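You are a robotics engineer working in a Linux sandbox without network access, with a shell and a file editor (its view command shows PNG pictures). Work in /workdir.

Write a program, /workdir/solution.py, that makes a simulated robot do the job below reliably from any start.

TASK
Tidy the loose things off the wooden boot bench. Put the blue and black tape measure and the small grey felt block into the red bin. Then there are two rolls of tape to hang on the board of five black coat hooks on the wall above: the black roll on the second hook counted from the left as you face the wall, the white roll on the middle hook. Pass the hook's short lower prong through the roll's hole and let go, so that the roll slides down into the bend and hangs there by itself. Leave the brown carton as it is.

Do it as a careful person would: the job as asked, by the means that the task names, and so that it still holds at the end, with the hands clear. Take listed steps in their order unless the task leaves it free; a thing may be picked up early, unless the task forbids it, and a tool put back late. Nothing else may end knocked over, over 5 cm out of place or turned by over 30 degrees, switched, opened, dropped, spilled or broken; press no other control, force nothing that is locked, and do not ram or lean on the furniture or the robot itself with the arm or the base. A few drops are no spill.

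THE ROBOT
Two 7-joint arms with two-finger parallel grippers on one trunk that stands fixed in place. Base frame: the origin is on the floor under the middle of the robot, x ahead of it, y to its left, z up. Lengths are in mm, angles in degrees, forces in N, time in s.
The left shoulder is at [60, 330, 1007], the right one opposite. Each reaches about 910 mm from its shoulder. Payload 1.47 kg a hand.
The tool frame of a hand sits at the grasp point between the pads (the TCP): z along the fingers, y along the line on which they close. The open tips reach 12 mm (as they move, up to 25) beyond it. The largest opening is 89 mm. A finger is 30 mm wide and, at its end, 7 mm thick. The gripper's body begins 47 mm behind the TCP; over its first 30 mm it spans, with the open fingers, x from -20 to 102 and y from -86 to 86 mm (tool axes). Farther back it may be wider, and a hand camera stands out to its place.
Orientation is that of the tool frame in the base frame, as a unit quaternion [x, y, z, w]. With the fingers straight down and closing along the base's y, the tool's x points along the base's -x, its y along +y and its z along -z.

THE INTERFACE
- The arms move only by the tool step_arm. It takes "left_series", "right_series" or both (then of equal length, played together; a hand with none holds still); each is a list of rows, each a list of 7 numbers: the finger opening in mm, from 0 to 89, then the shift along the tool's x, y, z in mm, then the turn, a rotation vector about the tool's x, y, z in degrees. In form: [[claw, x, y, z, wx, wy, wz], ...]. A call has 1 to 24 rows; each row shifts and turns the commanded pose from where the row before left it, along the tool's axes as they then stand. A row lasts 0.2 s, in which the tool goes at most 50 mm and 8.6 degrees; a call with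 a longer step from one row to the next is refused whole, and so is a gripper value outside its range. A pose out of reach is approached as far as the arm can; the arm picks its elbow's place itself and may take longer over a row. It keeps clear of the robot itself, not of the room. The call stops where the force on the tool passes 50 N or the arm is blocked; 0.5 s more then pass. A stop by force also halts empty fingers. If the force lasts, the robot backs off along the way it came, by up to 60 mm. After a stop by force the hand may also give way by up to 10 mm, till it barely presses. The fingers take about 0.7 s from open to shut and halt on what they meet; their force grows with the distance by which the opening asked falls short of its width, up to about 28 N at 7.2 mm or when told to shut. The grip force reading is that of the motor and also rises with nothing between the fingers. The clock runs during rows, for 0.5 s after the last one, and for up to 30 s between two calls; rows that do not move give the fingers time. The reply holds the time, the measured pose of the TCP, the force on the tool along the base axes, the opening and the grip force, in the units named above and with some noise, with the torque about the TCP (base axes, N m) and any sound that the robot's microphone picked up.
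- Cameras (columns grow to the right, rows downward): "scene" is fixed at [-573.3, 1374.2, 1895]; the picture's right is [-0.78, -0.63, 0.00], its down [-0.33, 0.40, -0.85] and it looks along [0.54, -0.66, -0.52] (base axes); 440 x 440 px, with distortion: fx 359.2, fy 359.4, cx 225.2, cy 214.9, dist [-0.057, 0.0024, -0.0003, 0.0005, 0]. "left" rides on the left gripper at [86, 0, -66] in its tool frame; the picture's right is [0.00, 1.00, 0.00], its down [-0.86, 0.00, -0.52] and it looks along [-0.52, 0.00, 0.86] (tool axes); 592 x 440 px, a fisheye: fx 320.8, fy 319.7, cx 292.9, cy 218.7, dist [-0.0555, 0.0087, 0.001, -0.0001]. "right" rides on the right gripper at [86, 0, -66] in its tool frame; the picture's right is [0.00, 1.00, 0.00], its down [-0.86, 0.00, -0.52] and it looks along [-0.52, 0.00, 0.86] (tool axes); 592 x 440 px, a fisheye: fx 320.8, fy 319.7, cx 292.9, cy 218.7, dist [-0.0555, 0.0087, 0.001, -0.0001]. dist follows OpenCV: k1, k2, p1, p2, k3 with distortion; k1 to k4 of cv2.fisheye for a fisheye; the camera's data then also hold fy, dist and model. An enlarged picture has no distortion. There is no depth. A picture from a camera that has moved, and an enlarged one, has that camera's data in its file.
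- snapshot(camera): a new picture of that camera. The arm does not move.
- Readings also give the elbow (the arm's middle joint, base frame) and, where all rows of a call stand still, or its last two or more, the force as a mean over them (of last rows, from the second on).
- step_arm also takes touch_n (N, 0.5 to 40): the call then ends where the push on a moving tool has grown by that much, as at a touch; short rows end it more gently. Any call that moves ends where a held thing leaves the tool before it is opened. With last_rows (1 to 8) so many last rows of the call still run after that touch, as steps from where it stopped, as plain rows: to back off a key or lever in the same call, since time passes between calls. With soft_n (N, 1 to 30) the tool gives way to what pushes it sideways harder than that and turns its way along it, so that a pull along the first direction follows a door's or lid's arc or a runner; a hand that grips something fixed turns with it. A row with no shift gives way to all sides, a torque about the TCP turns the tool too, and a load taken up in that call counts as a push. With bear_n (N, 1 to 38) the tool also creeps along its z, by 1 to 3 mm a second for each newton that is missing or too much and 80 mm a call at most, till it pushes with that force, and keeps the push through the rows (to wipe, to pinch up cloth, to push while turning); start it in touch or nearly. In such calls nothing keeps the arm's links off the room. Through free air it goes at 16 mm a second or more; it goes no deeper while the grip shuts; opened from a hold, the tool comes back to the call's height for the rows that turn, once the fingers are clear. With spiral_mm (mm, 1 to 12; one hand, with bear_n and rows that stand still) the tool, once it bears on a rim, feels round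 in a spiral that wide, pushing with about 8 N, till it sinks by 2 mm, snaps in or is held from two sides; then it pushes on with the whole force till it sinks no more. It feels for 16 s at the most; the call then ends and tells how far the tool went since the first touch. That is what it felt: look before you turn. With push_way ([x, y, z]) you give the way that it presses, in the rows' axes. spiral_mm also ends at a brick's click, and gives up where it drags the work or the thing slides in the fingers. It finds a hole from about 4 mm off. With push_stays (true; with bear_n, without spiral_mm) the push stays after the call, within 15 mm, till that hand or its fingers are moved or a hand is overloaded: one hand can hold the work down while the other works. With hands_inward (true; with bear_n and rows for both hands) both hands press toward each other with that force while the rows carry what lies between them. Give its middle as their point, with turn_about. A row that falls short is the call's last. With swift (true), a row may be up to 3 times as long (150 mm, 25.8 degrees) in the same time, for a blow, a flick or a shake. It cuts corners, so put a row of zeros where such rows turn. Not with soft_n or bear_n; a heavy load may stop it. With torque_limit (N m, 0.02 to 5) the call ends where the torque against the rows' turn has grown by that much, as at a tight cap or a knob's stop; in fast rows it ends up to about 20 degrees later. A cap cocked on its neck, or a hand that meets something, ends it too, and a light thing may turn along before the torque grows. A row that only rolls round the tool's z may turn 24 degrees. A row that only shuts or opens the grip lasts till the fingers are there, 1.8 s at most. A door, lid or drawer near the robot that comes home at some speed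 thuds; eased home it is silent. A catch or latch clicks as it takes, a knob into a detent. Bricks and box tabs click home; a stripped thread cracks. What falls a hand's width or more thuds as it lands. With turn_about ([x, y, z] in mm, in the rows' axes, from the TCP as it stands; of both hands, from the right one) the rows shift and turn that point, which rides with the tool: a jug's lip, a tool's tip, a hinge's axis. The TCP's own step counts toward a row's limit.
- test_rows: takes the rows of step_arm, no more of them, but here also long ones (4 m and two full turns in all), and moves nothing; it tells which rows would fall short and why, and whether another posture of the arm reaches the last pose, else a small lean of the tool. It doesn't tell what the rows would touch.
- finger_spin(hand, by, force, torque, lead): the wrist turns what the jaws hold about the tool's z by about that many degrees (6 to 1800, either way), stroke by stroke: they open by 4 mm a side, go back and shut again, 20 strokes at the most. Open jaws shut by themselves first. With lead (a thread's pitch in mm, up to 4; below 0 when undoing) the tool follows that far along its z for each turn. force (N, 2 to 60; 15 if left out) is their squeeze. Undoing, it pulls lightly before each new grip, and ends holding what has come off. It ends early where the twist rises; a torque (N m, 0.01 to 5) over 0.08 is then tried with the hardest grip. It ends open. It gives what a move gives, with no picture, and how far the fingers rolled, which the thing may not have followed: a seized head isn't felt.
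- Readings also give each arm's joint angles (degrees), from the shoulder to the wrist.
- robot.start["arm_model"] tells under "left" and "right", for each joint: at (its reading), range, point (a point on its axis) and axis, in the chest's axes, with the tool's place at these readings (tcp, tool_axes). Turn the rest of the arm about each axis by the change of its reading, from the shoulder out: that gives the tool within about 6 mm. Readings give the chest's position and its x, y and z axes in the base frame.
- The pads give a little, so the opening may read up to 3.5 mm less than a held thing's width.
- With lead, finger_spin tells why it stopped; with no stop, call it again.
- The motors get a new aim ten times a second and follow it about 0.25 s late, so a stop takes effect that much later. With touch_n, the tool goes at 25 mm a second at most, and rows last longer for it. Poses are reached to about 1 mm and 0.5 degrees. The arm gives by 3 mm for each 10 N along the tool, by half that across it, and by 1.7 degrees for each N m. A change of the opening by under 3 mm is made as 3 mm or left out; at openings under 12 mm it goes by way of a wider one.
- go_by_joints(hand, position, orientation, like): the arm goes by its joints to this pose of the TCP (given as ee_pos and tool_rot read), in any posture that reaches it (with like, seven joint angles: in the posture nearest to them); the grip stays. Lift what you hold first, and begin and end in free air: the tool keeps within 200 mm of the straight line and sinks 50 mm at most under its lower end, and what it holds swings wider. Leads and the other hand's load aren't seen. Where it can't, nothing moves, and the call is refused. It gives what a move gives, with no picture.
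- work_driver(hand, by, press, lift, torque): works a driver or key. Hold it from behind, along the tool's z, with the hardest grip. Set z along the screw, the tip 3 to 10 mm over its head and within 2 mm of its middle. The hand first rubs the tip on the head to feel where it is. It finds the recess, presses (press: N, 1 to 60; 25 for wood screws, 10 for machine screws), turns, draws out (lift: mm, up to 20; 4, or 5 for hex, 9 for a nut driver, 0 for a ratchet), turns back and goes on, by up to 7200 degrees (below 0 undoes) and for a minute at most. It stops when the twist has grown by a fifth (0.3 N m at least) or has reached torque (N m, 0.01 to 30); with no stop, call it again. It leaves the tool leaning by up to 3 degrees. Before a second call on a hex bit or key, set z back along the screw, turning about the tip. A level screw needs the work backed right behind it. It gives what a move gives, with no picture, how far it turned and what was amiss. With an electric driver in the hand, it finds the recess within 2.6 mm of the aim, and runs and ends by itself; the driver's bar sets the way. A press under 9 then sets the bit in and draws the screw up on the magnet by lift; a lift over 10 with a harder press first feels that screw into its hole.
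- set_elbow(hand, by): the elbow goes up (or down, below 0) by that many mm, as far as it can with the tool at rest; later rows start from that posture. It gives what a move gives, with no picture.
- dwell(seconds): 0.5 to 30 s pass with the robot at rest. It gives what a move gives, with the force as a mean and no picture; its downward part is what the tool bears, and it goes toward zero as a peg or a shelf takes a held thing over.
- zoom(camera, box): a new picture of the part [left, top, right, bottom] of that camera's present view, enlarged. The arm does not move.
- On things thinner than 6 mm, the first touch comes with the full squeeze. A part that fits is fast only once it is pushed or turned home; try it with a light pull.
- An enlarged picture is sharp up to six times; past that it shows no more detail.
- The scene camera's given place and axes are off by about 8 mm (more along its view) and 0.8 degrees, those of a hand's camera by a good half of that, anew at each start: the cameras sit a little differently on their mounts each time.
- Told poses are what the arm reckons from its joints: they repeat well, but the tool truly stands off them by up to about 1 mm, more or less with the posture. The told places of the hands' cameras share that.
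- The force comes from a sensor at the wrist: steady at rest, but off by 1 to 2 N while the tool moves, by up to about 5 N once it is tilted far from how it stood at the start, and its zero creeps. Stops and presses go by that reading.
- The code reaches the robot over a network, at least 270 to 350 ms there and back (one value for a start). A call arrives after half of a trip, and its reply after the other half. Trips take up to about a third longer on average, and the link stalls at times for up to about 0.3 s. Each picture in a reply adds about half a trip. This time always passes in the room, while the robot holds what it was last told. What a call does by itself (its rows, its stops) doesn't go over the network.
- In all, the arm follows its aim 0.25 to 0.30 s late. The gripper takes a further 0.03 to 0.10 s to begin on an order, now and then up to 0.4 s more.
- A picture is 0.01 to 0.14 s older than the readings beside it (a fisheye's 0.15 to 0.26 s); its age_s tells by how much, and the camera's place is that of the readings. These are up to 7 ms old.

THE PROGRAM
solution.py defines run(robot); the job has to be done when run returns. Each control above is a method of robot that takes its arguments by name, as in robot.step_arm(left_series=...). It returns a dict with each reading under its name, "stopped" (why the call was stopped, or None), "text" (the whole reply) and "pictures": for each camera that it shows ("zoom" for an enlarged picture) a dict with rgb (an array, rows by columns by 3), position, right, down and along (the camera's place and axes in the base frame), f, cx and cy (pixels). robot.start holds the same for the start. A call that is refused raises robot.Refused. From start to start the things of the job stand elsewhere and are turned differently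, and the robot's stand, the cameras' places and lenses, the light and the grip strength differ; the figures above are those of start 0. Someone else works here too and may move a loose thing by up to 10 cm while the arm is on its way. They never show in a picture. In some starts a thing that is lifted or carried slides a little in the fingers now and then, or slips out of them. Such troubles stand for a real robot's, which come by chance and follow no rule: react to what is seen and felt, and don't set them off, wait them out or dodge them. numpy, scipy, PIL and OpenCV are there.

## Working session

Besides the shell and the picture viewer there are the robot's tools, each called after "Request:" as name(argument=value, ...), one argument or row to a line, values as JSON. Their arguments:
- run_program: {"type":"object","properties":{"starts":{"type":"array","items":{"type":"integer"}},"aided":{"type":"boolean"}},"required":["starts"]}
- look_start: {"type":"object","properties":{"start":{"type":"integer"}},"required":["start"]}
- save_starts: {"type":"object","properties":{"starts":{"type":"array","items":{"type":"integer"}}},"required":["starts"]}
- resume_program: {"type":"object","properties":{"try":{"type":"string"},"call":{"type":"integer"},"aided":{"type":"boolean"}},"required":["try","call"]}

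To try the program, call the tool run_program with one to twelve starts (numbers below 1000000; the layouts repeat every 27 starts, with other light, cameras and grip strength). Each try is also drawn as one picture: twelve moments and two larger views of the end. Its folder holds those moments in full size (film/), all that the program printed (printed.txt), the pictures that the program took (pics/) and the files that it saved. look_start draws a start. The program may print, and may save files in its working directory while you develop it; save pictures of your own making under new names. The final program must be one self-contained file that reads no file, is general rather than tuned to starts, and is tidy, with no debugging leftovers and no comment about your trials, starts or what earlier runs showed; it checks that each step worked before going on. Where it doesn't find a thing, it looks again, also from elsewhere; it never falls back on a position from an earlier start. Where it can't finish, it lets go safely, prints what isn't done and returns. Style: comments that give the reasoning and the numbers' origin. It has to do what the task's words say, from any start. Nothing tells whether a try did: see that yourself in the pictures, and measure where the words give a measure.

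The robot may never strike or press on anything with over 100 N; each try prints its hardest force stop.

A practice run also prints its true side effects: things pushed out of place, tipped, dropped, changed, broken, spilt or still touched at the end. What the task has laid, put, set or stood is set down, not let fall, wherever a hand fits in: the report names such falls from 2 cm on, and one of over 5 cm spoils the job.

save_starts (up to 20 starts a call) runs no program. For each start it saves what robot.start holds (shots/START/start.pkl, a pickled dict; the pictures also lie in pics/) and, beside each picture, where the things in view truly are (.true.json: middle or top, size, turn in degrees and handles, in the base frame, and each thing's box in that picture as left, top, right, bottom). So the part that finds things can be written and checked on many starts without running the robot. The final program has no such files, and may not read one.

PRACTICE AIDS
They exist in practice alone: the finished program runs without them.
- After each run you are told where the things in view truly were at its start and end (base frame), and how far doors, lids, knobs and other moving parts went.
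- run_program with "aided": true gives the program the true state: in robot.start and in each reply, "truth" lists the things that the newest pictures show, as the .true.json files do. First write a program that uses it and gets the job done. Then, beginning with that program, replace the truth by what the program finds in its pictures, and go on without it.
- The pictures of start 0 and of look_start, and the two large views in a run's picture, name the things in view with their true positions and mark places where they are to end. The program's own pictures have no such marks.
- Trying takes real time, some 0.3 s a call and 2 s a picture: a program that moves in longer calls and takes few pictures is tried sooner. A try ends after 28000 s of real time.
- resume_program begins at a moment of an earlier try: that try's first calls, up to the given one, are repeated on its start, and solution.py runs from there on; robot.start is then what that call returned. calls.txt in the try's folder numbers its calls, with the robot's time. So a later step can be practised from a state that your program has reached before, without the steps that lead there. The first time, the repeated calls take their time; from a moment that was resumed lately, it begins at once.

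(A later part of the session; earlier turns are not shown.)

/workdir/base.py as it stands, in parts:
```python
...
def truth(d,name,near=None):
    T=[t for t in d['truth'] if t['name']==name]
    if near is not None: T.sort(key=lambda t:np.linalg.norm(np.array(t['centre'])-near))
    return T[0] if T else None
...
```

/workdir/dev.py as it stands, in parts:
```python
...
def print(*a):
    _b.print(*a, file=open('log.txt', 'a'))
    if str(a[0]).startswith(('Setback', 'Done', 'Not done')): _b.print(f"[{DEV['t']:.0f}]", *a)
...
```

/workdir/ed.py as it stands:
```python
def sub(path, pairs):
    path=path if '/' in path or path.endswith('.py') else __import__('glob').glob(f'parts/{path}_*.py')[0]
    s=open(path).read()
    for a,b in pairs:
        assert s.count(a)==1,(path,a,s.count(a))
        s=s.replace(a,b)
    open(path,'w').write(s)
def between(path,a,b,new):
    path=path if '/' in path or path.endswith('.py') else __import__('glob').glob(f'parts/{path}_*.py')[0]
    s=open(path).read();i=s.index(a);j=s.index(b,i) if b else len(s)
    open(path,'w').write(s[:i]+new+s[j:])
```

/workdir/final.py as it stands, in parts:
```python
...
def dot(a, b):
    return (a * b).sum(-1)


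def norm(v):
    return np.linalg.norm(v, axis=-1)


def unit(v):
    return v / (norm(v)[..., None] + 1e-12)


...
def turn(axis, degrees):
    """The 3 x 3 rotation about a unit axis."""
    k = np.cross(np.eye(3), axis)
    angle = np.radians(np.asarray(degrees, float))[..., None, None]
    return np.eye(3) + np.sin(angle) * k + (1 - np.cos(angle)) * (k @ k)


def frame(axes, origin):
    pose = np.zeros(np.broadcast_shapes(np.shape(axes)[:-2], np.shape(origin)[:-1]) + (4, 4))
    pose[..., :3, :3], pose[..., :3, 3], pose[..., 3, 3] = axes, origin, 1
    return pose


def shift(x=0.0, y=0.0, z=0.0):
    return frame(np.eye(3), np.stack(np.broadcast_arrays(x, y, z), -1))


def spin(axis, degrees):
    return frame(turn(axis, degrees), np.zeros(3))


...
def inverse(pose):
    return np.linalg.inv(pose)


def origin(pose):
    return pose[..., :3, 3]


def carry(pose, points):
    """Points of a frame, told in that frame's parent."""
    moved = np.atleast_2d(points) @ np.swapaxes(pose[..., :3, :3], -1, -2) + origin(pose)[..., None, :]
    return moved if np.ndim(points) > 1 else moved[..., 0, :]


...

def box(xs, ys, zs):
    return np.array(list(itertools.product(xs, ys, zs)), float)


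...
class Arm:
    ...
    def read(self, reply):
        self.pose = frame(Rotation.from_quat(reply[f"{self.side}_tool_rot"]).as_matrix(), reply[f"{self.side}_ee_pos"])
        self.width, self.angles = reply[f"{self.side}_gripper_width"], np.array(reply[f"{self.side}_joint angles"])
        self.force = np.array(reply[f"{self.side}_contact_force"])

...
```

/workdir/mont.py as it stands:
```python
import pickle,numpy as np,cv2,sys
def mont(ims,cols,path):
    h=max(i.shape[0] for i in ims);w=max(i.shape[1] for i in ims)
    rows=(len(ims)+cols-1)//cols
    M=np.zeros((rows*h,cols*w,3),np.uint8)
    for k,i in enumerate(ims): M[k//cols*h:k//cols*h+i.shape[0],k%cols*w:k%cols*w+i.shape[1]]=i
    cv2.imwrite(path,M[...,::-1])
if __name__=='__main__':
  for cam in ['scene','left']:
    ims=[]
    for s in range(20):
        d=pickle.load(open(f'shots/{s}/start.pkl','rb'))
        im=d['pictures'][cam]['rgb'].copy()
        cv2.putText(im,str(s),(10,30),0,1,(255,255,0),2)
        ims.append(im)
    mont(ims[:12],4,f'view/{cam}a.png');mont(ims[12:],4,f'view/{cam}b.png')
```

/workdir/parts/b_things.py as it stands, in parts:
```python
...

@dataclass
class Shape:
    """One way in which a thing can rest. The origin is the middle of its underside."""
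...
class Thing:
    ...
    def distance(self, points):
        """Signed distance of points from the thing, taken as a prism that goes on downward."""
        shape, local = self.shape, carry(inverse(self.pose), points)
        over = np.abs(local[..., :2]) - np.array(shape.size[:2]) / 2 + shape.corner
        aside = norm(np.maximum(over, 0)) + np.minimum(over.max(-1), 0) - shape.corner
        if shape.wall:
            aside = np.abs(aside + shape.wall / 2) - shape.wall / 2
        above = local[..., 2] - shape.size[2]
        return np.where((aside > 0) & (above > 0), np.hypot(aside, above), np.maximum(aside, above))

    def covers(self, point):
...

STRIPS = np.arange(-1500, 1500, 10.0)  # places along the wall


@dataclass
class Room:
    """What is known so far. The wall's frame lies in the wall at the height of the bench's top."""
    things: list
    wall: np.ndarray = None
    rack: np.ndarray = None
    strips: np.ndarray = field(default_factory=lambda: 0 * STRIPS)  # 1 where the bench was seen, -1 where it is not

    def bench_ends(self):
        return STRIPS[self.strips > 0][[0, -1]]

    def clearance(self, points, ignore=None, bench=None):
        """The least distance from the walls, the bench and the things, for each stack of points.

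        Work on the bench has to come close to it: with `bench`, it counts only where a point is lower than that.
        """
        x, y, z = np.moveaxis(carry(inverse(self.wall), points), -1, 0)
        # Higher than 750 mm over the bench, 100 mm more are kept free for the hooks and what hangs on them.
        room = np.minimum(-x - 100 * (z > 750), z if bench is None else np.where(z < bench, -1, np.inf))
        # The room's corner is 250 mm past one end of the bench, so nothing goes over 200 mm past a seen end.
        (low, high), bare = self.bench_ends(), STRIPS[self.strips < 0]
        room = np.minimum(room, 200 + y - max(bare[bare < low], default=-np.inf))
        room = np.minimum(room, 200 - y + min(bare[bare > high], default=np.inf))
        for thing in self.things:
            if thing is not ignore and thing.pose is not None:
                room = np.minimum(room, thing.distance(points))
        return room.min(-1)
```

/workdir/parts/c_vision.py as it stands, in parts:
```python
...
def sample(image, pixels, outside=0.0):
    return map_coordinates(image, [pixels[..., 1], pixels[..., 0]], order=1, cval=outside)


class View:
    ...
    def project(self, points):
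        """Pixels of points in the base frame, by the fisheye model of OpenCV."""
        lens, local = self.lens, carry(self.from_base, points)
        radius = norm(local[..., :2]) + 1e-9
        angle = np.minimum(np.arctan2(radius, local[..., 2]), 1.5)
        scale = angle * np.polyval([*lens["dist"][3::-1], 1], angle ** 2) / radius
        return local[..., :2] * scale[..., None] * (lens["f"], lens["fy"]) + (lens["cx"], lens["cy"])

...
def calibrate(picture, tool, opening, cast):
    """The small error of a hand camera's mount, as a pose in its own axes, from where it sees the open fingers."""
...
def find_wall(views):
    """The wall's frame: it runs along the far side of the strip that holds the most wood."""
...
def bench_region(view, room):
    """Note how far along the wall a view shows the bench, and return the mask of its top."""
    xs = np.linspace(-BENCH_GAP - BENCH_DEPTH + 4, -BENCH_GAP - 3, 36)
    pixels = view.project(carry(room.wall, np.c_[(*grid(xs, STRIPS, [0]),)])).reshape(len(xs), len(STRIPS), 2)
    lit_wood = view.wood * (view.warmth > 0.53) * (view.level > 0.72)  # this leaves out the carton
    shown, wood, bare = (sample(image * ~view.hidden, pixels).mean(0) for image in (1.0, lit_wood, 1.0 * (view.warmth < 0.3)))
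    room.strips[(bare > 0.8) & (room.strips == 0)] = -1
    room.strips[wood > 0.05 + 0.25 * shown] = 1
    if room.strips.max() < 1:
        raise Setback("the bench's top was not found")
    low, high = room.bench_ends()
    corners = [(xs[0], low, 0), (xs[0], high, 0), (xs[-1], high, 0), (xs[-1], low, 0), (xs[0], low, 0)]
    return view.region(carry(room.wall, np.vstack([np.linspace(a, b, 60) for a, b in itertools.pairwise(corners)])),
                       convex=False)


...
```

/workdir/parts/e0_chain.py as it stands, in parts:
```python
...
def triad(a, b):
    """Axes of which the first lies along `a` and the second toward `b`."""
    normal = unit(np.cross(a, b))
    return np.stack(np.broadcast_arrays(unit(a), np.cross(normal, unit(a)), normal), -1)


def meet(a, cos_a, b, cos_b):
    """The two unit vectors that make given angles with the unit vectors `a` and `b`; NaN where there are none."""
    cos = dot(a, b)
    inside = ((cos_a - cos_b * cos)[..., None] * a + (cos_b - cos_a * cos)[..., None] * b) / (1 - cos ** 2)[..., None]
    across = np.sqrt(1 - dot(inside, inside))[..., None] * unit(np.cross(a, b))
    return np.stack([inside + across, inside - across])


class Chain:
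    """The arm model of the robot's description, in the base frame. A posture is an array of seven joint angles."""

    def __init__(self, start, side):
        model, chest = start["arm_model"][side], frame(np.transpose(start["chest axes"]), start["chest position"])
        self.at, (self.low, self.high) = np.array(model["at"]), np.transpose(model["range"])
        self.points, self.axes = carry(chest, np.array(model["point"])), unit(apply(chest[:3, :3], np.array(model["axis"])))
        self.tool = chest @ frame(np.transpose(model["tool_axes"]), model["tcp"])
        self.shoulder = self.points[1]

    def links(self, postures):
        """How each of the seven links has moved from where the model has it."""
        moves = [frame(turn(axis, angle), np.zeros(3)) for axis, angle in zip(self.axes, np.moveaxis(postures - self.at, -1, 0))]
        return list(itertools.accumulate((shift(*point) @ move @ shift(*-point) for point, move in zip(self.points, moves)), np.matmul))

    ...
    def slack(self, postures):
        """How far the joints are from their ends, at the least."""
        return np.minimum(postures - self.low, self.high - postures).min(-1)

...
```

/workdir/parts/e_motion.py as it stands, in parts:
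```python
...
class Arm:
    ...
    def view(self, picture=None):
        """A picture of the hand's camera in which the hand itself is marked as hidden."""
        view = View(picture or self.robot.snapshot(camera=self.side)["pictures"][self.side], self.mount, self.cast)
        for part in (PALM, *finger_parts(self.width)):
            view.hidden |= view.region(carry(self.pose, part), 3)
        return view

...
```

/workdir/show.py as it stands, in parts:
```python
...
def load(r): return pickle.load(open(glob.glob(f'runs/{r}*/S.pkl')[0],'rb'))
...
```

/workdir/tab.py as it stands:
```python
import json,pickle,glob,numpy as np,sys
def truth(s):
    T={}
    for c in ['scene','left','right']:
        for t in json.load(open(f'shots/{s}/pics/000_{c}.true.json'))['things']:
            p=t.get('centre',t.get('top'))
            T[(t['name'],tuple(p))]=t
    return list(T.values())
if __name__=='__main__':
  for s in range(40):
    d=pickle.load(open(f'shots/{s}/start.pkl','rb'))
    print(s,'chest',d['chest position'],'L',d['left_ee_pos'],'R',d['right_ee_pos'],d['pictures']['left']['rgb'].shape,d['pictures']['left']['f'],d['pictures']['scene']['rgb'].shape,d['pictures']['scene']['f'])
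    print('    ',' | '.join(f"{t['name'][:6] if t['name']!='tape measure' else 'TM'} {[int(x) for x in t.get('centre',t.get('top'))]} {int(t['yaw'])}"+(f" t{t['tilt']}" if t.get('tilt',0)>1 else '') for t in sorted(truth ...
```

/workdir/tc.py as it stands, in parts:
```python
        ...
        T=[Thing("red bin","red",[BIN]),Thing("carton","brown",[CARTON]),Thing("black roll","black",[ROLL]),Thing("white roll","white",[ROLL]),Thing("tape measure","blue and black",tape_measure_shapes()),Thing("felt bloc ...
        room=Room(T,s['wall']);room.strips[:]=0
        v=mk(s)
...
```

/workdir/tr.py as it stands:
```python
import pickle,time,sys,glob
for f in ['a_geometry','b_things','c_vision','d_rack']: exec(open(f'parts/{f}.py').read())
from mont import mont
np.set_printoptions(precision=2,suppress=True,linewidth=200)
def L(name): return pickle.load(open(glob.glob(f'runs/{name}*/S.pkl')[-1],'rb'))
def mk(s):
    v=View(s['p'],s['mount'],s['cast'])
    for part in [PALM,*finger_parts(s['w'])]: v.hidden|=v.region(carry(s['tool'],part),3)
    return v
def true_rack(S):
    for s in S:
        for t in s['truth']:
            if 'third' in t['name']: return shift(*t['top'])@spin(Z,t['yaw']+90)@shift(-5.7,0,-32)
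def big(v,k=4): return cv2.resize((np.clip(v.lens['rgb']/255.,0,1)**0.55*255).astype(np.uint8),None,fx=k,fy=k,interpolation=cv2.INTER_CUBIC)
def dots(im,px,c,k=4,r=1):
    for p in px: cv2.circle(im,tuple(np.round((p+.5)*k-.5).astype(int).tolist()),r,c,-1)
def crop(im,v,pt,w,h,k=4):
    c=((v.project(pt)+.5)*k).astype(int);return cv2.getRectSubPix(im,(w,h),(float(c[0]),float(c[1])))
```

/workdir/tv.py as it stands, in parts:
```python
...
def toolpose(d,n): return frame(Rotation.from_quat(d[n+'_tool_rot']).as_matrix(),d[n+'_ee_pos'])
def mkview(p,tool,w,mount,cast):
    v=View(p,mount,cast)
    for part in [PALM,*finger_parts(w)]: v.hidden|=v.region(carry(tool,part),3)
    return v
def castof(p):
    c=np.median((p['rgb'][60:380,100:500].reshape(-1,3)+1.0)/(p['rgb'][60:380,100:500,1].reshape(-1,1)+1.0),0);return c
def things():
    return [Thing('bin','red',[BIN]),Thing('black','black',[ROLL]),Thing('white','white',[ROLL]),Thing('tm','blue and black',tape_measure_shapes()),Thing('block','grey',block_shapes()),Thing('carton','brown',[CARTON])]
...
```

```bash
cd /workdir && cat > t.py <<'E'
exec(open('tr.py').read())
ims=[]
for r,k in [('016_start0',12),('016_start0',15),('014_start3',7),('014_start0',7),('016_start16',2),('016_start3',5)]:
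    s=L(r)[k]; im=s['p']['rgb'].copy(); v=mk(s)
    for t in s['truth']:
        if t['name'] in('felt block','tape measure'):
            dots(im,v.project(np.array([t['centre']])),(0,255,0),1,2); print(r,k,t['name'],t['centre'],t['tilt'],t['yaw'])
    for n in ('felt block','tape measure'):
        if s['known'][n] is not None: dots(im,v.project(np.array([origin(s['known'][n])])),(255,0,255),1,2)
    ims.append(im)
mont(ims,3,'view/a.png')
E
python t.py; cat runs/016_start3/log.txt | head -60
```

```text
016_start0 12 tape measure [610.0, 32.0, 497.0] 1 65.0
016_start0 12 felt block [445.0, 400.0, 495.0] 90 -132.0
016_start0 15 tape measure [610.0, 32.0, 497.0] 1 65.0
016_start0 15 felt block [591.0, 106.0, 499.0] 90 -94.0
014_start3 7 tape measure [416.0, -414.0, 497.0] 1 61.0
014_start3 7 felt block [643.0, -70.0, 477.0] 0 -65.0
014_start0 7 tape measure [610.0, 31.0, 497.0] 1 64.0
014_start0 7 felt block [604.0, 129.0, 481.0] 0 -85.0
016_start16 2 tape measure [613.0, -96.0, 493.0] 1 179.0
016_start16 2 felt block [508.0, 219.0, 477.0] 0 -178.0
016_start3 5 tape measure [495.0, -455.0, 497.0] 1 61.0
016_start3 5 felt block [643.0, -70.0, 477.0] 0 -65.0
[0s c0] look#1 wall 705.7 -0.0 
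[0s c0] look#1 wall 699.6 -0.0 
[0s c8] plan tape measure right at [ 453.9 -124.8  504.1] lean 0 yaw -127 open 54 cost 0 held [-0.   0.  44.1] tests 8 cpu 2
[20s c20] look#2 wall 702.1 -0.0  tape measure:[1.  0.5]/-1
[30s c26] feel False off [ 0.1 -0.1 -0.1] F [ 0.4 -0.1  0.2]
[34s c28] taken, width 31.9 [ 38.  42.  -7. 128.  24.  11. 138.]
[34s c29] in hand: slid [1.  0.1 0.8] tilt 0
[34s c29] look#3 wall 700.6 -0.0 
[39s c32] in hand: slid [ 2.4 -0.1 -0.2] tilt 0
[39s c32] look#4 wall 700.6 -0.0  red bin:[-0.4  1.9]/-0
[50s c37] feel True off [ 0.1 -0.7 12. ] F [ 0.1  0.1 -2.8]
[53s c40] look#5 wall 700.0 -0.1  red bin:[-1.2  0.3]/-1 tape measure:[2.3 5. ]/-14
[53s c42] plan felt block right at [641.3 -71.3 486.7] lean 20 yaw -151 open 89.0 cost 37 held [ 7.7  0.  25.6] tests 22 cpu 5
[61s c47] look#6 wall 702.1 -0.1  white roll:[0.6 1.1]/0 felt block:[-0.2 -0.6]/0
[69s c51] feel True off [ 0.8 -0.2 24.5] F [-0.6  0.6  0.4]
Setback: the hand touched something on its way down to the felt block.
[71s c52] parked left True [0. 0. 0. 0. 0. 0. 0.]
[85s c57] parked right True [-0.  0. -0. -0.  0.  0. -0.]
[91s c63] look#7 wall 704.0 -0.1  white roll:[0.6 1.1]/0 felt block:[ 0.4 -0.5]/0
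[91s c65] plan felt block right at [624.7   3.2 484.8] lean 10 yaw -156 open 89.0 cost 31 held [ 3.6  0.  24.6] tests 34 cpu 7
[95s c67] look#8 wall 702.0 0.0  black roll:[-0.2 -2.6]/0 white roll:[ 0.  -0.6]/0 felt block:[-0.8 -0.8]/0
[104s c72] feel False off [-0.4 -0.4  0.1] F [0.  0.2 0.1]
[109s c74] taken, width 70.1 [ 167. -100. -106.   76. -103.   65. -137.]
[109s c75] in hand: slid [-1.2  1.2  1. ] tilt 0
[109s c75] look#9 wall 701.7 0.0  black roll:[-0.6 -1.9]/0 white roll:[ 0.  -0.6]/0
   STOPPED step_arm stopped in row 11 (right hand): the held thing left the tool; the commanded pose is now the measured one
   SOUND heard: thud
Setback: the felt block slipped out of the fingers.
[114s c78] SEARCH felt block
[122s c82] look#10 wall 700.6 0.0  red bin:[-1.2  0.3]/-1 tape measure:[2.3 5. ]/-14 felt block:[-1.7 -0.1]/1
[122s c84] plan felt block right at [ 532.3 -171.1  486.7] lean 0 yaw -80 open 72 cost 0 held [-0.   0.  26.7] tests 40 cpu 9
[130s c89] look#11 wall 700.7 0.0  felt block:[-1. -1.]/0
[140s c95] feel False off [1.  0.3 0.4] F [0.2 0.  0.1]
[145s c97] taken, width 49.9 [ 136.  -91. -112.  108.  -98.   69.  147.]
[145s c98] in hand: slid [ 0.3 -0.4  0.5] tilt 0
[145s c98] look#12 wall 700.7 0.0 
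[149s c101] in hand: slid [ 1.2 -1.  -0.4] tilt 0
[149s c101] look#13 wall 700.7 0.0  red bin:[-1.2  0.3]/-1 tape measure:[-0.9  4.9]/-6
[160s c106] feel True off [ 0.1  0.7 11.8] F [ 0.  -0.3  0.5]
[163s c109] look#14 wall 700.7 0.0  red bin:[-3.2  0.9]/-1 tape measure:[-0.8  4.8]/-5 felt block:[-1.4 -0.1]/-1
[184s c117] rack [ 98. 100.  98.  99. 100.] moved [ 1.9 -0.2  5.3] err [ 0.2  1.8 -2.5]
[194s c127] plan black roll left at [586.8 391.1 492.8] lean 30 yaw 0 open 50.0 cost 0 held [-14.2  43.   29.7] tests 56 cpu 12
[206s c131] look#16 wall 703.3 0.0  black roll:[-0.6  1.7]/0 white roll:[-0.8 -0.1]/0
[216s c138] feel False off [-0.9 -0.2 -0. ] F [-0.6 -0.2 -0.1]
[220s c140] taken, width 24.8 [ 112.  -77. -130.  114. -134.   32.   74.]
[229s c145] grip#17 held [-2.3 42.2 12.5] axis 28.4 sup 0.63 roll err [0.7 1.9 1.6] tilt 60.2 60
[229s c145] rack [97. 98. 97. 52.  0.] moved [-0.4 -0.4  0.5] err [ 0.3  1.3 -1.9]
[232s c148] grip#18 held [-2.6 42.1 12.3] axis 28.5 sup 0.64 roll err [0.3 1.5 1. ] tilt 57.9 58
[232s c148] rack [88. 40. 64.  0.  0.] moved [-0.7  0.2  0.6] err [ 0.5  1.5 -1. ]
[237s c152] feel False off [-0.2 -0.3 -0.3] F [-0.3  0.2 -1.9]
[278s c186] grip#19 held [-2.3 42.1 12.2] axis 28.5 sup 0.63 roll err [0.4 1.6 1.3] tilt 58.2 59
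[278s c186] thread True [ 71. -29. -54.  88. -56.  25.  30.] 18 8/0.7:[0.4,-0.3,1.5]
[287s c192] hangs black roll True sup 0.99 [ 0.7  0.5  3.8 -0.3  0.  -0. ]
[297s c197] parked left True [-2.  1.  0.  0.  1. -1. -1.]
[297s c199] plan white roll left at [586.7 166.9 492.8] lean 30 yaw 0 open 50.0 cost 0 held [-14.2 -43.   29.7] tests 67 cpu 13
[305s c202] look#21 wall 702.7 0.0  white roll:[-0.8 -0.1]/0
[305s c271] plan white roll left at [557.  181.3 492.8] lean 30 yaw -45 open 50.0 cost 14 held [-14.2 -43.   29.7] tests 136 cpu 19
[338s c273] look#22 wall 703.7 0.0  white roll:[-0.8 -0.1]/0
[338s c307] plan white roll left at [565.5 173.9 492.8] lean 30 yaw -30 open 50.0 cost 9 held [-14.2 -43.   29.7] tests 170 cpu 22
[363s c311] feel False off [-0.4  0.8  0.7] F [-0.5  0.3 -0.7]
```

View /workdir/view/a.png

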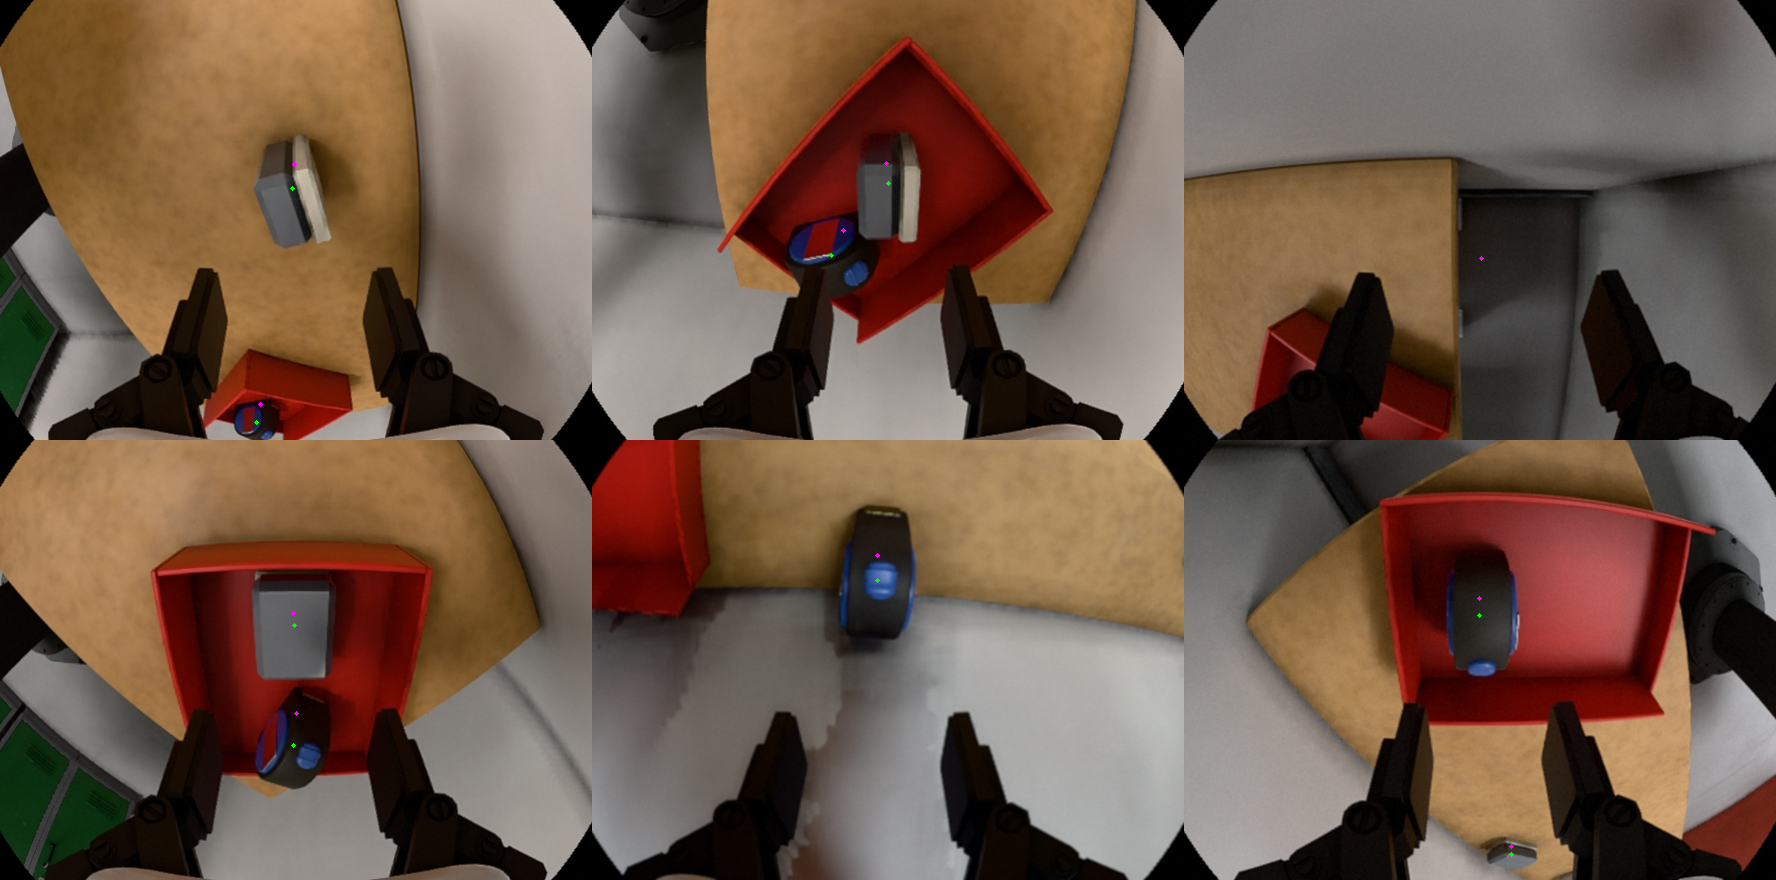

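```bash
cd /workdir && cat > t.py <<'E'
import sys; sys.argv=['x']
exec(open('tv.py').read().split("if __name__")[0]); exec(open('parts/e0_chain.py').read())
for s in range(27):
    d=pickle.load(open(f'shots/{s}/start.pkl','rb'));V=[]
    for n in('left','right'):
        p=d['pictures'][n];tool=toolpose(d,n);w=d[n+'_gripper_width'];cast=castof(p)
        V.append(mkview(p,tool,w,calibrate(p,tool,w,cast),cast))
    wall=find_wall(V);room=Room([],wall)
    for v in V: bench_region(v,room)
    T=truth(s);h=[t for t in T if 'second' in t['name']][0];y0=carry(inverse(wall),np.array(h['top']))[1]-140
    low,high=room.bench_ends();bare=STRIPS[room.strips<0]
    f=lambda p:(carry(inverse(wall),np.array(p))[:2]-(0,y0)).round()
    print(s,round(np.degrees(np.arctan2(wall[1,0],wall[0,0]))),'ends',round(low-y0),round(high-y0),'bare',np.round(max(bare[bare<low],default=-np.inf)-y0),np.round(min(bare[bare>high],default=np.inf)-y0),'L',f((60,330,0)),'R',f((60,-330,0)),'Rel',f(d['right_elbow']),'Lel',f(d['left_elbow']),'homeL',f(d['left_ee_pos']),'homeR',f(d['right_ee_pos']))
E
python t.py; cat x_meas.py | head -80
```

```text
0 45 ends -742 408 bare -752.0 inf L [-425.  -60.] R [-891. -527.] Rel [-1033.  -607.] Lel [-261.   66.] homeL [-236. -248.] homeR [-701. -715.]
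1 0 ends -740 400 bare -750.0 850.0 L [-639.  230.] R [-639. -430.] Rel [-693. -576.] Lel [-621.  432.] homeL [-372.  230.] homeR [-372. -430.]
2 0 ends -740 400 bare -760.0 890.0 L [-641.  131.] R [-642. -529.] Rel [-696. -675.] Lel [-622.  333.] homeL [-373.  130.] homeR [-374. -529.]
3 0 ends -740 400 bare -760.0 890.0 L [-646.  130.] R [-646. -530.] Rel [-700. -676.] Lel [-628.  332.] homeL [-379.  130.] homeR [-379. -531.]
4 0 ends -740 390 bare -770.0 900.0 L [-591.   78.] R [-589. -582.] Rel [-642. -728.] Lel [-573.  281.] homeL [-324.   80.] homeR [-322. -581.]
5 0 ends -740 400 bare -750.0 880.0 L [-641.  180.] R [-641. -480.] Rel [-695. -626.] Lel [-623.  381.] homeL [-375.  181.] homeR [-374. -480.]
6 0 ends -750 390 bare -760.0 890.0 L [-647.  129.] R [-646. -531.] Rel [-700. -676.] Lel [-629.  331.] homeL [-380.  130.] homeR [-379. -531.]
7 0 ends -750 390 bare -760.0 900.0 L [-643.   79.] R [-643. -581.] Rel [-697. -727.] Lel [-626.  281.] homeL [-376.   80.] homeR [-376. -581.]
8 0 ends -740 390 bare -750.0 890.0 L [-645.  129.] R [-644. -531.] Rel [-698. -677.] Lel [-627.  331.] homeL [-378.  130.] homeR [-377. -530.]
9 0 ends -750 390 bare -760.0 870.0 L [-600.  179.] R [-599. -481.] Rel [-652. -627.] Lel [-583.  381.] homeL [-333.  179.] homeR [-331. -481.]
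10 0 ends -740 390 bare -750.0 900.0 L [-638.   80.] R [-638. -580.] Rel [-692. -726.] Lel [-620.  282.] homeL [-370.   81.] homeR [-371. -580.]
11 0 ends -740 730 bare -760.0 900.0 L [-791.   81.] R [-792. -579.] Rel [-847. -725.] Lel [-773.  283.] homeL [-524.   81.] homeR [-526. -579.]
12 45 ends -753 407 bare -763.0 inf L [-427.  -59.] R [-894. -524.] Rel [-1037.  -605.] Lel [-262.   67.] homeL [-238. -248.] homeR [-706. -714.]
13 0 ends -740 400 bare -770.0 900.0 L [-687.   83.] R [-690. -577.] Rel [-745. -723.] Lel [-668.  285.] homeL [-420.   83.] homeR [-424. -578.]
14 0 ends -750 400 bare -770.0 880.0 L [-685.   77.] R [-682. -583.] Rel [-735. -730.] Lel [-668.  280.] homeL [-418.   78.] homeR [-415. -582.]
15 45 ends -743 387 bare -753.0 inf L [-477.  -58.] R [-945. -523.] Rel [-1088.  -603.] Lel [-313.   68.] homeL [-288. -247.] homeR [-756. -712.]
16 0 ends -740 400 bare -780.0 940.0 L [-589.  -19.] R [-589. -679.] Rel [-644. -825.] Lel [-570.  183.] homeL [-321.  -19.] homeR [-322. -680.]
17 0 ends -740 400 bare -750.0 830.0 L [-639.  330.] R [-639. -330.] Rel [-693. -476.] Lel [-622.  532.] homeL [-372.  330.] homeR [-372. -330.]
18 0 ends -740 690 bare -750.0 870.0 L [-593.  179.] R [-592. -481.] Rel [-646. -627.] Lel [-575.  381.] homeL [-326.  181.] homeR [-326. -481.]
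19 0 ends -740 400 bare -780.0 880.0 L [-640.  130.] R [-641. -530.] Rel [-695. -676.] Lel [-622.  332.] homeL [-373.  130.] homeR [-374. -530.]
20 0 ends -750 400 bare -760.0 870.0 L [-642.  180.] R [-643. -480.] Rel [-697. -626.] Lel [-624.  382.] homeL [-375.  180.] homeR [-376. -480.]
21 0 ends -750 400 bare -760.0 870.0 L [-600.  179.] R [-599. -481.] Rel [-653. -627.] Lel [-583.  381.] homeL [-333.  180.] homeR [-332. -481.]
22 -45 ends -744 736 bare -inf 846.0 L [-944.  124.] R [-476. -342.] Rel [-396. -484.] Lel [-1070.   287.] homeL [-755.  313.] homeR [-288. -153.]
23 0 ends -750 400 bare -760.0 920.0 L [-645.   29.] R [-644. -631.] Rel [-697. -777.] Lel [-627.  231.] homeL [-378.   29.] homeR [-376. -631.]
24 0 ends -750 400 bare -760.0 900.0 L [-699.   82.] R [-700. -578.] Rel [-755. -724.] Lel [-680.  283.] homeL [-432.   81.] homeR [-433. -579.]
25 0 ends -740 400 bare -750.0 890.0 L [-635.  130.] R [-635. -530.] Rel [-689. -676.] Lel [-617.  332.] homeL [-369.  131.] homeR [-367. -530.]
26 0 ends -740 400 bare -750.0 810.0 L [-688.  382.] R [-689. -278.] Rel [-744. -424.] Lel [-669.  584.] homeL [-421.  381.] homeR [-422. -279.]

def _run(robot):
    job = Job(robot); job.first_look(); arm = job.arms[0]; wall = job.room.wall
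    c = Chain(robot.start, 'left')
    def go(name, P):
        like = c.track(arm.angles, glide(arm.pose, P, 20, 5))[-1]
        b = arm.pose; arm.change_posture(P, like.tolist())
        return norm(origin(arm.pose) - origin(P)) < 3
    def series(name, f):
        if not job.travel(arm, f(130)): print('Setback no travel', name); return
        o = []
        for d in (100, 70, 50, 40, 30, 20, 12, 6):
            ok = go(name, f(d)); o.append((d, bool(ok)))
            if not ok: break
        print('Setback', name, o, arm.angles)
        arm.follow([f(130)])
    y = carry(inverse(wall), arm.shoulder)[1]
    series('wall', lambda d: wall @ shift(-d - 11, y - 150, 400) @ spin(Y, -50) @ DOWN)
    w = origin(job.white.pose)
    series('roll', lambda d: frame((wall @ DOWN)[:3, :3], w + (0, 0, 51 + d)))
    series('plate', lambda d: frame(DOWN[:3, :3], (140, 50, 751 + d)))
```

```bash
cd /workdir && mkdir -p old && cp -r parts old/parts4 && cp dev.py old/dev4.py && git -C . status >/dev/null 2>&1; 
mv parts/e0_chain.py /tmp/e0.py; mv parts/e_motion.py /tmp/e_motion.py; mv parts/f_job.py parts/i_job.py
cat > parts/e_chain.py <<'E'


# ---------------------------------------------------------------------------------------------- an arm's joints
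# A posture is an array of the seven joint angles.

def apply(matrix, vector):
    return (matrix @ vector[..., None])[..., 0]


def angle_about(axis, a, b):
    return np.degrees(np.arctan2(dot(axis, np.cross(a, b)), dot(a, b) - dot(axis, a) * dot(axis, b)))


def triad(a, b):
    """Axes of which the first lies along `a` and the second toward `b`."""
    normal = unit(np.cross(a, b))
    return np.stack(np.broadcast_arrays(unit(a), np.cross(normal, unit(a)), normal), -1)


def meet(a, cos_a, b, cos_b):
    """The two unit vectors that make given angles with the unit vectors `a` and `b`; NaN where there are none."""
    cos = dot(a, b)
    inside = ((cos_a - cos_b * cos)[..., None] * a + (cos_b - cos_a * cos)[..., None] * b) / (1 - cos ** 2)[..., None]
    across = np.sqrt(1 - dot(inside, inside))[..., None] * unit(np.cross(a, b))
    return np.stack([inside + across, inside - across])


# Groups of the balls that stand in for an arm. The last ball is the load.
SHOULDER, UPPER_ARM, FOREARM, WRIST, HAND = slice(0, 4), slice(0, 6), slice(6, 12), slice(12, 16), slice(16, None)


class Chain:
    """The arm model of the robot's description, in the base frame."""

    def __init__(self, start, side):
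        model, chest = start["arm_model"][side], frame(np.transpose(start["chest axes"]), start["chest position"])
        self.at, (self.low, self.high) = np.array(model["at"]), np.transpose(model["range"])
        self.points = carry(chest, np.array(model["point"]))
        self.axes = unit(apply(chest[:3, :3], np.array(model["axis"])))
        self.tool = chest @ frame(np.transpose(model["tool_axes"]), model["tcp"])
        self.shoulder = self.points[1]
        # Balls that cover the arm, measured on pictures of it: the link that each rides on, its middle, its radius.
        a, (shoulder, elbow, wrist, flange) = self.axes * np.sign(self.axes[0, 2]), self.points[[1, 3, 4, 6]]
        hand = ((0, 0, -130, 58), (0, 0, -80, 55), (0, 50, -58, 36), (0, -50, -58, 36), (0, 38, -5, 28),
                (0, -38, -5, 28), (95, 0, -80, 28), (-45, 0, -100, 30))
        self.riders, self.middles, self.radii = map(np.array, zip(
            (0, shoulder, 52), (1, shoulder + 80 * a[1], 50), (1, shoulder + 70 * a[1] + 100 * a[2], 50),
            (1, shoulder + 130 * a[2], 52), (2, shoulder + 210 * a[2], 48), (2, elbow + 15 * a[3], 50),
            (3, elbow - 75 * a[3], 48), (3, wrist - 260 * a[4] - 62 * a[3], 46), (3, wrist - 250 * a[4], 46),
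            (3, wrist - 180 * a[4], 45), (4, wrist - 125 * a[4], 44), (4, wrist - 65 * a[4] - 55 * a[5], 30),
            (4, wrist - 40 * a[5], 42), (5, wrist + 20 * a[5], 45), (5, flange - 100 * a[6], 48),
            (5, flange - 35 * a[6], 42), *((6, carry(self.tool, np.array(ball[:3])), ball[3]) for ball in hand)))

    def links(self, postures):
        """How each of the seven links has moved from where the model has it."""
        turns = [turn(self.axes[k], postures[..., k] - self.at[k]) for k in range(7)]
        moves = [frame(axes, point - axes @ point) for axes, point in zip(turns, self.points)]
        return np.stack(list(itertools.accumulate(moves, np.matmul)), -3)

    def pose(self, postures):
        return self.links(postures)[..., 6, :, :] @ self.tool

    def balls(self, postures, load=(0, 0, 0, 0)):
        """The middles and the radii of the balls. The load's is given as a place in the tool frame and a radius."""
        links = self.links(postures)[..., [*self.riders, 6], :, :]
        middles = np.vstack([self.middles, carry(self.tool, np.array(load[:3]))])
        return apply(links[..., :3, :3], middles) + origin(links), np.r_[self.radii, load[3]]

    def slack(self, postures):
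        """How far the joints are from their ends, at the least."""
        return np.minimum(postures - self.low, self.high - postures).min(-1)

    def reaches(self, poses):
        """A quick test for stacks of poses: the wrist's centre lies 247 mm behind the TCP and 76 mm aside, and gets
        649 mm from the shoulder at the most. 10 mm of that are kept in hand."""
        shoulder = carry(inverse(poses), self.shoulder)
        return np.hypot(norm(shoulder[..., :2]) - 76, shoulder[..., 2] + 247) < 639

    @np.errstate(invalid="ignore", divide="ignore")
    def solve(self, pose):
        """All postures that reach a pose, for angles of the last joint that are 5 degrees apart.

        With that angle given, the wrist's centre is known. Its distance sets the elbow, the right angle between
        the fifth and the sixth axis sets the elbow's swing, and the rest are the angles of two rotations.
        """
        axes, points = self.axes, self.points
        d7 = np.arange(self.low[6], self.high[6], 5.0) - self.at[6]
        sixth = pose @ inverse(self.tool) @ shift(*points[6]) @ spin(axes[6], -d7) @ shift(*-points[6])
        wrist, turned6 = carry(sixth, points[4]) - self.shoulder, sixth[:, :3, :3]
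        upper, fore = (v - axes[3] * (v @ axes[3]) for v in (self.shoulder - points[3], points[4] - points[3]))
        bend = np.arccos((upper @ upper + fore @ fore - dot(wrist, wrist)) / (2 * norm(upper) * norm(fore)))
        given = angle_about(axes[3], upper, fore)
        d4 = np.sign(given) * np.degrees(bend) - given
        elbow = turn(axes[3], d4)
        bent_wrist, bent_axis = points[3] + elbow @ (points[4] - points[3]) - self.shoulder, elbow @ axes[4]
        forearm = meet(unit(wrist), dot(unit(bent_wrist), bent_axis), turned6 @ axes[5], 0)
        turned3 = triad(wrist, forearm) @ np.swapaxes(triad(bent_wrist, bent_axis), -1, -2)
        rest = np.swapaxes(turned3 @ elbow, -1, -2) @ turned6
        d5 = angle_about(axes[4], axes[5], rest @ axes[5])
        d6 = angle_about(axes[5], axes[4], turn(axes[4], -d5) @ rest @ axes[4])
        upper_arm = turned3 @ axes[2]
        raised = meet(axes[0], upper_arm @ axes[0], axes[1], np.zeros(d5.shape))
        d1, d2 = angle_about(axes[0], raised, upper_arm), angle_about(axes[1], axes[2], raised)
        d3 = angle_about(axes[2], axes[1], turn(axes[1], -d2) @ turn(axes[0], -d1) @ turned3 @ axes[1])
        postures = np.stack(np.broadcast_arrays(d1, d2, d3, d4, d5, d6, d7), -1).reshape(-1, 7) + self.at
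        middle = (self.low + self.high) / 2
        postures = (postures - middle + 180) % 360 - 180 + middle
        return postures[self.slack(postures) > 0]

    def track(self, postures, poses):
        """The postures along poses that lie close together. In straight moves the robot's joints turn as little
        as they can, with a radian of the tool counting as much as 300 mm."""
        trail = [postures]
        for pose in poses:
            for _ in range(2):
                links = self.links(postures)
                tool, axes = links[..., 6, :, :] @ self.tool, apply(links[..., :3, :3], self.axes)
                levers = origin(tool)[..., None, :] - apply(links[..., :3, :3], self.points) - origin(links)
                rates = np.concatenate([np.cross(axes, levers) / 300, axes], -1)
                error = np.concatenate([(origin(pose) - origin(tool)) / 300,
                                        np.cross(tool[..., :3, :3], pose[:3, :3], axis=-2).sum(-1) / 2], -1)
                damped = np.swapaxes(rates, -1, -2) @ rates + 1e-4 * np.eye(6)
                postures = postures + np.degrees(rates @ np.linalg.solve(damped, error[..., None]))[..., 0]
            trail.append(postures)
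        return np.stack(trail, -2)
E
python - <<'E'
from ed import *
between('b','STRIPS = ',None,'''STRIPS = np.arange(-1500, 1500, 10.0)  # places along the wall


def from_box(over):
    """Signed distance from a box, given by how much a point lies outside it along each axis."""
    return norm(np.maximum(over, 0)) + np.minimum(over.max(-1), 0)


@dataclass
class Room:
    """What is known so far. The wall's frame lies in the wall at the height of the bench's top."""
    things: list
    wall: np.ndarray = None
    rack: np.ndarray = None
    benched: np.ndarray = field(default_factory=lambda: STRIPS > np.inf)  # the strips in which the bench was seen

    def bench_ends(self):
        return STRIPS[self.benched][[0, -1]]

    def distance(self, points, ignore=None, bench=None):
        """How far points are from the walls, the bench and the things.

        Work on the bench has to come close to it: with `bench`, it counts only where a point is lower than that.
        """
        x, y, z = np.moveaxis(carry(inverse(self.wall), points), -1, 0)
        # The lockers stand 1255 mm from the wall, and a window sill begins 195 mm past the bench's right end.
        # The hooks and what hangs on them stand out by up to 100 mm, from 950 mm over the bench on.
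        distances = [-x, x + 1255, y - self.bench_ends()[0] + 195, from_box(np.stack([-100 - x, 950 - z], -1)),
                     z if bench is None else np.where(z < bench, -1, np.inf)]
        distances += [thing.distance(points) for thing in self.things if thing is not ignore and thing.pose is not None]
        return np.min(distances, 0)

    def clearance(self, points, ignore=None, bench=None):
        return self.distance(points, ignore, bench).min(-1)
''')
s=open('parts/b_things.py').read()
fb=s[s.index('def from_box'):s.index('@dataclass\nclass Room')]
s=s.replace(fb,'');open('parts/b_things.py','w').write(s)
sub('a',[('def box(xs',fb+'def box(xs')])
sub('b',[("""        over = np.abs(local[..., :2]) - np.array(shape.size[:2]) / 2 + shape.corner
        aside = norm(np.maximum(over, 0)) + np.minimum(over.max(-1), 0) - shape.corner
""","""        aside = from_box(np.abs(local[..., :2]) - np.array(shape.size[:2]) / 2 + shape.corner) - shape.corner
"""),("""        above = local[..., 2] - shape.size[2]
        return np.where((aside > 0) & (above > 0), np.hypot(aside, above), np.maximum(aside, above))
""","""        return from_box(np.stack([aside, local[..., 2] - shape.size[2]], -1))
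""")])
sub('c',[("""    shown, wood, bare = (sample(image * ~view.hidden, pixels).mean(0) for image in (1.0, lit_wood, 1.0 * (view.warmth < 0.3)))
    room.strips[(bare > 0.8) & (room.strips == 0)] = -1
    room.strips[wood > 0.05 + 0.25 * shown] = 1
    if room.strips.max() < 1:
""","""    shown, wood = (sample(image * ~view.hidden, pixels).mean(0) for image in (1.0, lit_wood))
    room.benched |= wood > 0.05 + 0.25 * shown
    if not room.benched.any():
""")])
E
sed -i 's/;room.strips\[:\]=0//' tc.py
cat > t.py <<'E'
import pickle,glob,time
for f in ['a_geometry','b_things','e_chain']: exec(open(f'parts/{f}.py').read())
np.set_printoptions(precision=1,suppress=True,linewidth=200)
TRUNK=np.array([[(-135,-465,675),(165,465,742)],[(-133,-33,742),(-67,33,1500)],[(-165,-90,1470),(30,90,1605)],[(-120,-120,0),(120,120,675)],[(8,278,742),(112,382,1007)],[(8,-382,742),(112,-278,1007)]],float)
def gap(c,r,a,b): return (norm(c[...,a,None,:]-c[...,None,b,:])-r[a,None]-r[b]).min((-1,-2))
R=[]
for f in sorted(glob.glob('runs/01[4-8]*/Q.pkl')):
    st=f.split('start')[1].split('/')[0];d=pickle.load(open(f'shots/{st}/start.pkl','rb'));Q=pickle.load(open(f,'rb'))
    for s in('left','right'):
        ch=Chain(d,s);q=np.array([x[2][s+'_joint angles'] for x in Q]);c,r=ch.balls(q)
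        tr=from_box(np.maximum(TRUNK[:,0]-c[...,4:,None,:],c[...,4:,None,:]-TRUNK[:,1]))-r[4:,None]
        k=np.unravel_index(tr.argmin(),tr.shape)
        print(f,s,len(q),'trunk',tr.min().round(),k[1:],'up-wrist',gap(c,r,UPPER_ARM,slice(12,None)).min().round(),'fore-hand',gap(c,r,FOREARM,HAND).min().round(),'sh-fore',gap(c,r,slice(0,3),slice(9,12)).min().round(),'J6',q[:,5].min(),q[:,5].max(),'J4',q[:,3].min(),q[:,3].max(),'slack',ch.slack(q).min())
q=np.tile(ch.at,(12,1))
for j6 in range(-95,180,15):
    q[:,5]=j6;q[:,6]=np.arange(-170,170,30);c,r=ch.balls(q);print(j6,gap(c,r,FOREARM,HAND).round())
E
python t.py
```

```text
runs/015_start0/Q.pkl left 2 trunk 79.0 (np.int64(9), np.int64(2)) up-wrist 123.0 fore-hand 58.0 sh-fore 86.0 J6 111.1 139.0 J4 117.9 154.3 slack 15.700000000000003
runs/015_start0/Q.pkl right 2 trunk 126.0 (np.int64(0), np.int64(5)) up-wrist 196.0 fore-hand 81.0 sh-fore 267.0 J6 117.2 117.2 J4 98.9 98.9 slack 26.599999999999994
runs/015_start11/Q.pkl left 2 trunk 116.0 (np.int64(0), np.int64(4)) up-wrist 249.0 fore-hand 94.0 sh-fore 210.0 J6 50.2 101.6 J4 117.3 134.5 slack 23.099999999999994
runs/015_start11/Q.pkl right 2 trunk 126.0 (np.int64(0), np.int64(5)) up-wrist 197.0 fore-hand 82.0 sh-fore 265.0 J6 116.0 116.0 J4 99.2 99.2 slack 23.80000000000001
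runs/015_start15/Q.pkl left 2 trunk 94.0 (np.int64(0), np.int64(4)) up-wrist 118.0 fore-hand 62.0 sh-fore 86.0 J6 103.7 135.9 J4 119.4 158.4 slack 7.400000000000006
runs/015_start15/Q.pkl right 2 trunk 126.0 (np.int64(0), np.int64(5)) up-wrist 196.0 fore-hand 81.0 sh-fore 267.0 J6 117.2 117.2 J4 98.8 98.8 slack 26.599999999999994
runs/015_start16/Q.pkl left 1 trunk 107.0 (np.int64(0), np.int64(4)) up-wrist 115.0 fore-hand 103.0 sh-fore 103.0 J6 -24.1 -24.1 J4 164.6 164.6 slack 16.400000000000006
runs/015_start16/Q.pkl right 1 trunk 126.0 (np.int64(0), np.int64(5)) up-wrist 197.0 fore-hand 82.0 sh-fore 266.0 J6 116.0 116.0 J4 99.1 99.1 slack 23.80000000000001
runs/015_start22/Q.pkl left 2 trunk 124.0 (np.int64(0), np.int64(4)) up-wrist 190.0 fore-hand 72.0 sh-fore 272.0 J6 126.2 126.2 J4 96.7 96.7 slack 43.0
runs/015_start22/Q.pkl right 2 trunk 129.0 (np.int64(6), np.int64(2)) up-wrist 222.0 fore-hand 70.0 sh-fore 182.0 J6 105.7 128.7 J4 91.2 125.9 slack 49.30000000000001
runs/015_start26/Q.pkl left 3 trunk 124.0 (np.int64(0), np.int64(4)) up-wrist 191.0 fore-hand 73.0 sh-fore 271.0 J6 125.1 125.1 J4 97.0 97.0 slack 41.19999999999999
runs/015_start26/Q.pkl right 3 trunk 32.0 (np.int64(9), np.int64(0)) up-wrist 181.0 fore-hand 39.0 sh-fore 219.0 J6 -82.8 116.1 J4 99.1 128.8 slack 12.200000000000003
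runs/016_start0/Q.pkl left 210 trunk 20.0 (np.int64(5), np.int64(0)) up-wrist 53.0 fore-hand 46.0 sh-fore 77.0 J6 -79.2 138.1 J4 59.9 174.4 slack -0.5
runs/016_start0/Q.pkl right 210 trunk 125.0 (np.int64(0), np.int64(5)) up-wrist 195.0 fore-hand 81.0 sh-fore 250.0 J6 15.5 117.2 J4 98.6 107.3 slack 25.69999999999999
runs/016_start11/Q.pkl left 157 trunk 39.0 (np.int64(2), np.int64(0)) up-wrist 183.0 fore-hand 63.0 sh-fore 210.0 J6 -28.0 135.0 J4 49.3 137.1 slack -0.19999999999998863
runs/016_start11/Q.pkl right 157 trunk 93.0 (np.int64(0), np.int64(5)) up-wrist 196.0 fore-hand 82.0 sh-fore 214.0 J6 19.4 116.1 J4 48.0 100.9 slack -0.4000000000000057
runs/016_start12/Q.pkl left 157 trunk 15.0 (np.int64(10), np.int64(0)) up-wrist 133.0 fore-hand 13.0 sh-fore 102.0 J6 -95.0 157.1 J4 27.7 156.6 slack -1.1999999999999886
runs/016_start12/Q.pkl right 157 trunk 125.0 (np.int64(0), np.int64(5)) up-wrist 196.0 fore-hand 81.0 sh-fore 267.0 J6 117.2 117.3 J4 98.7 98.8 slack 26.599999999999994
runs/016_start16/Q.pkl left 387 trunk 5.0 (np.int64(8), np.int64(0)) up-wrist 97.0 fore-hand 15.0 sh-fore 103.0 J6 -94.6 134.7 J4 76.7 166.6 slack -0.4000000000000057
runs/016_start16/Q.pkl right 387 trunk 94.0 (np.int64(0), np.int64(5)) up-wrist 194.0 fore-hand 80.0 sh-fore 190.0 J6 -30.1 118.2 J4 70.6 134.2 slack 9.5
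runs/016_start22/Q.pkl left 264 trunk 58.0 (np.int64(14), np.int64(0)) up-wrist 190.0 fore-hand 72.0 sh-fore 261.0 J6 30.6 126.2 J4 70.4 100.1 slack 17.19999999999999
runs/016_start22/Q.pkl right 264 trunk 3.0 (np.int64(10), np.int64(0)) up-wrist 168.0 fore-hand 69.0 sh-fore 165.0 J6 -44.1 129.2 J4 23.1 151.6 slack -1.5
runs/016_start3/Q.pkl left 216 trunk 47.0 (np.int64(9), np.int64(0)) up-wrist 143.0 fore-hand 59.0 sh-fore 99.0 J6 -72.1 135.9 J4 29.2 153.4 slack -0.9000000000000057
runs/016_start3/Q.pkl right 216 trunk 84.0 (np.int64(0), np.int64(5)) up-wrist 173.0 fore-hand 82.0 sh-fore 154.0 J6 0.5 116.1 J4 57.1 152.2 slack -0.9000000000000057
runs/017_start12/Q.pkl left 17 trunk 96.0 (np.int64(0), np.int64(4)) up-wrist 130.0 fore-hand 40.0 sh-fore 271.0 J6 123.8 148.3 J4 91.3 97.4 slack 29.69999999999999
runs/017_start12/Q.pkl right 17 trunk 106.0 (np.int64(0), np.int64(5)) up-wrist 196.0 fore-hand 81.0 sh-fore 254.0 J6 84.1 117.3 J4 98.7 120.7 slack 26.69999999999999
runs/018_start1/Q.pkl left 31 trunk -8.0 (np.int64(17), np.int64(0)) up-wrist 57.0 fore-hand 119.0 sh-fore 29.0 J6 6.8 57.6 J4 84.0 164.4 slack 16.599999999999994
runs/018_start1/Q.pkl right 31 trunk 126.0 (np.int64(0), np.int64(5)) up-wrist 197.0 fore-hand 82.0 sh-fore 266.0 J6 116.0 116.0 J4 99.1 99.2 slack 23.80000000000001
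-95 [14. 14. 15. 15. 15. 15. 14. 14. 14. 14. 14. 14.]
-80 [44. 44. 44. 44. 44. 44. 44. 44. 44. 44. 44. 44.]
-65 [67. 67. 67. 67. 67. 67. 67. 67. 67. 67. 67. 67.]
-50 [82. 82. 82. 82. 82. 82. 82. 82. 82. 82. 82. 82.]
-35 [95. 95. 95. 95. 95. 95. 95. 95. 95. 95. 95. 95.]
-20 [106. 106. 106. 106. 106. 106. 106. 106. 106. 106. 106. 106.]
-5 [114. 114. 114. 114. 114. 114. 114. 114. 114. 114. 114. 114.]
10 [120. 120. 120. 120. 120. 120. 120. 120. 120. 120. 120. 120.]
25 [123. 123. 123. 123. 123. 123. 123. 123. 123. 123. 123. 123.]
40 [123. 123. 123. 123. 123. 123. 123. 123. 123. 123. 123. 123.]
55 [120. 120. 120. 120. 120. 120. 121. 121. 121. 121. 121. 121.]
70 [115. 115. 115. 115. 115. 115. 115. 115. 115. 115. 115. 115.]
85 [107. 106. 106. 106. 106. 106. 107. 107. 107. 107. 107. 107.]
100 [96. 96. 96. 96. 96. 96. 96. 96. 96. 96. 96. 96.]
115 [78. 83. 83. 83. 83. 83. 83. 83. 83. 83. 83. 83.]
130 [46. 68. 68. 68. 68. 68. 68. 69. 69. 69. 69. 52.]
145 [14. 44. 46. 46. 46. 41. 39. 46. 46. 46. 46. 21.]
160 [-26.  16.  13.  10.  17.   9.   6.  17.  13.  10.  17. -15.]
175 [-52. -15. -32. -37. -18. -22. -25. -15. -32. -37. -18. -38.]
```

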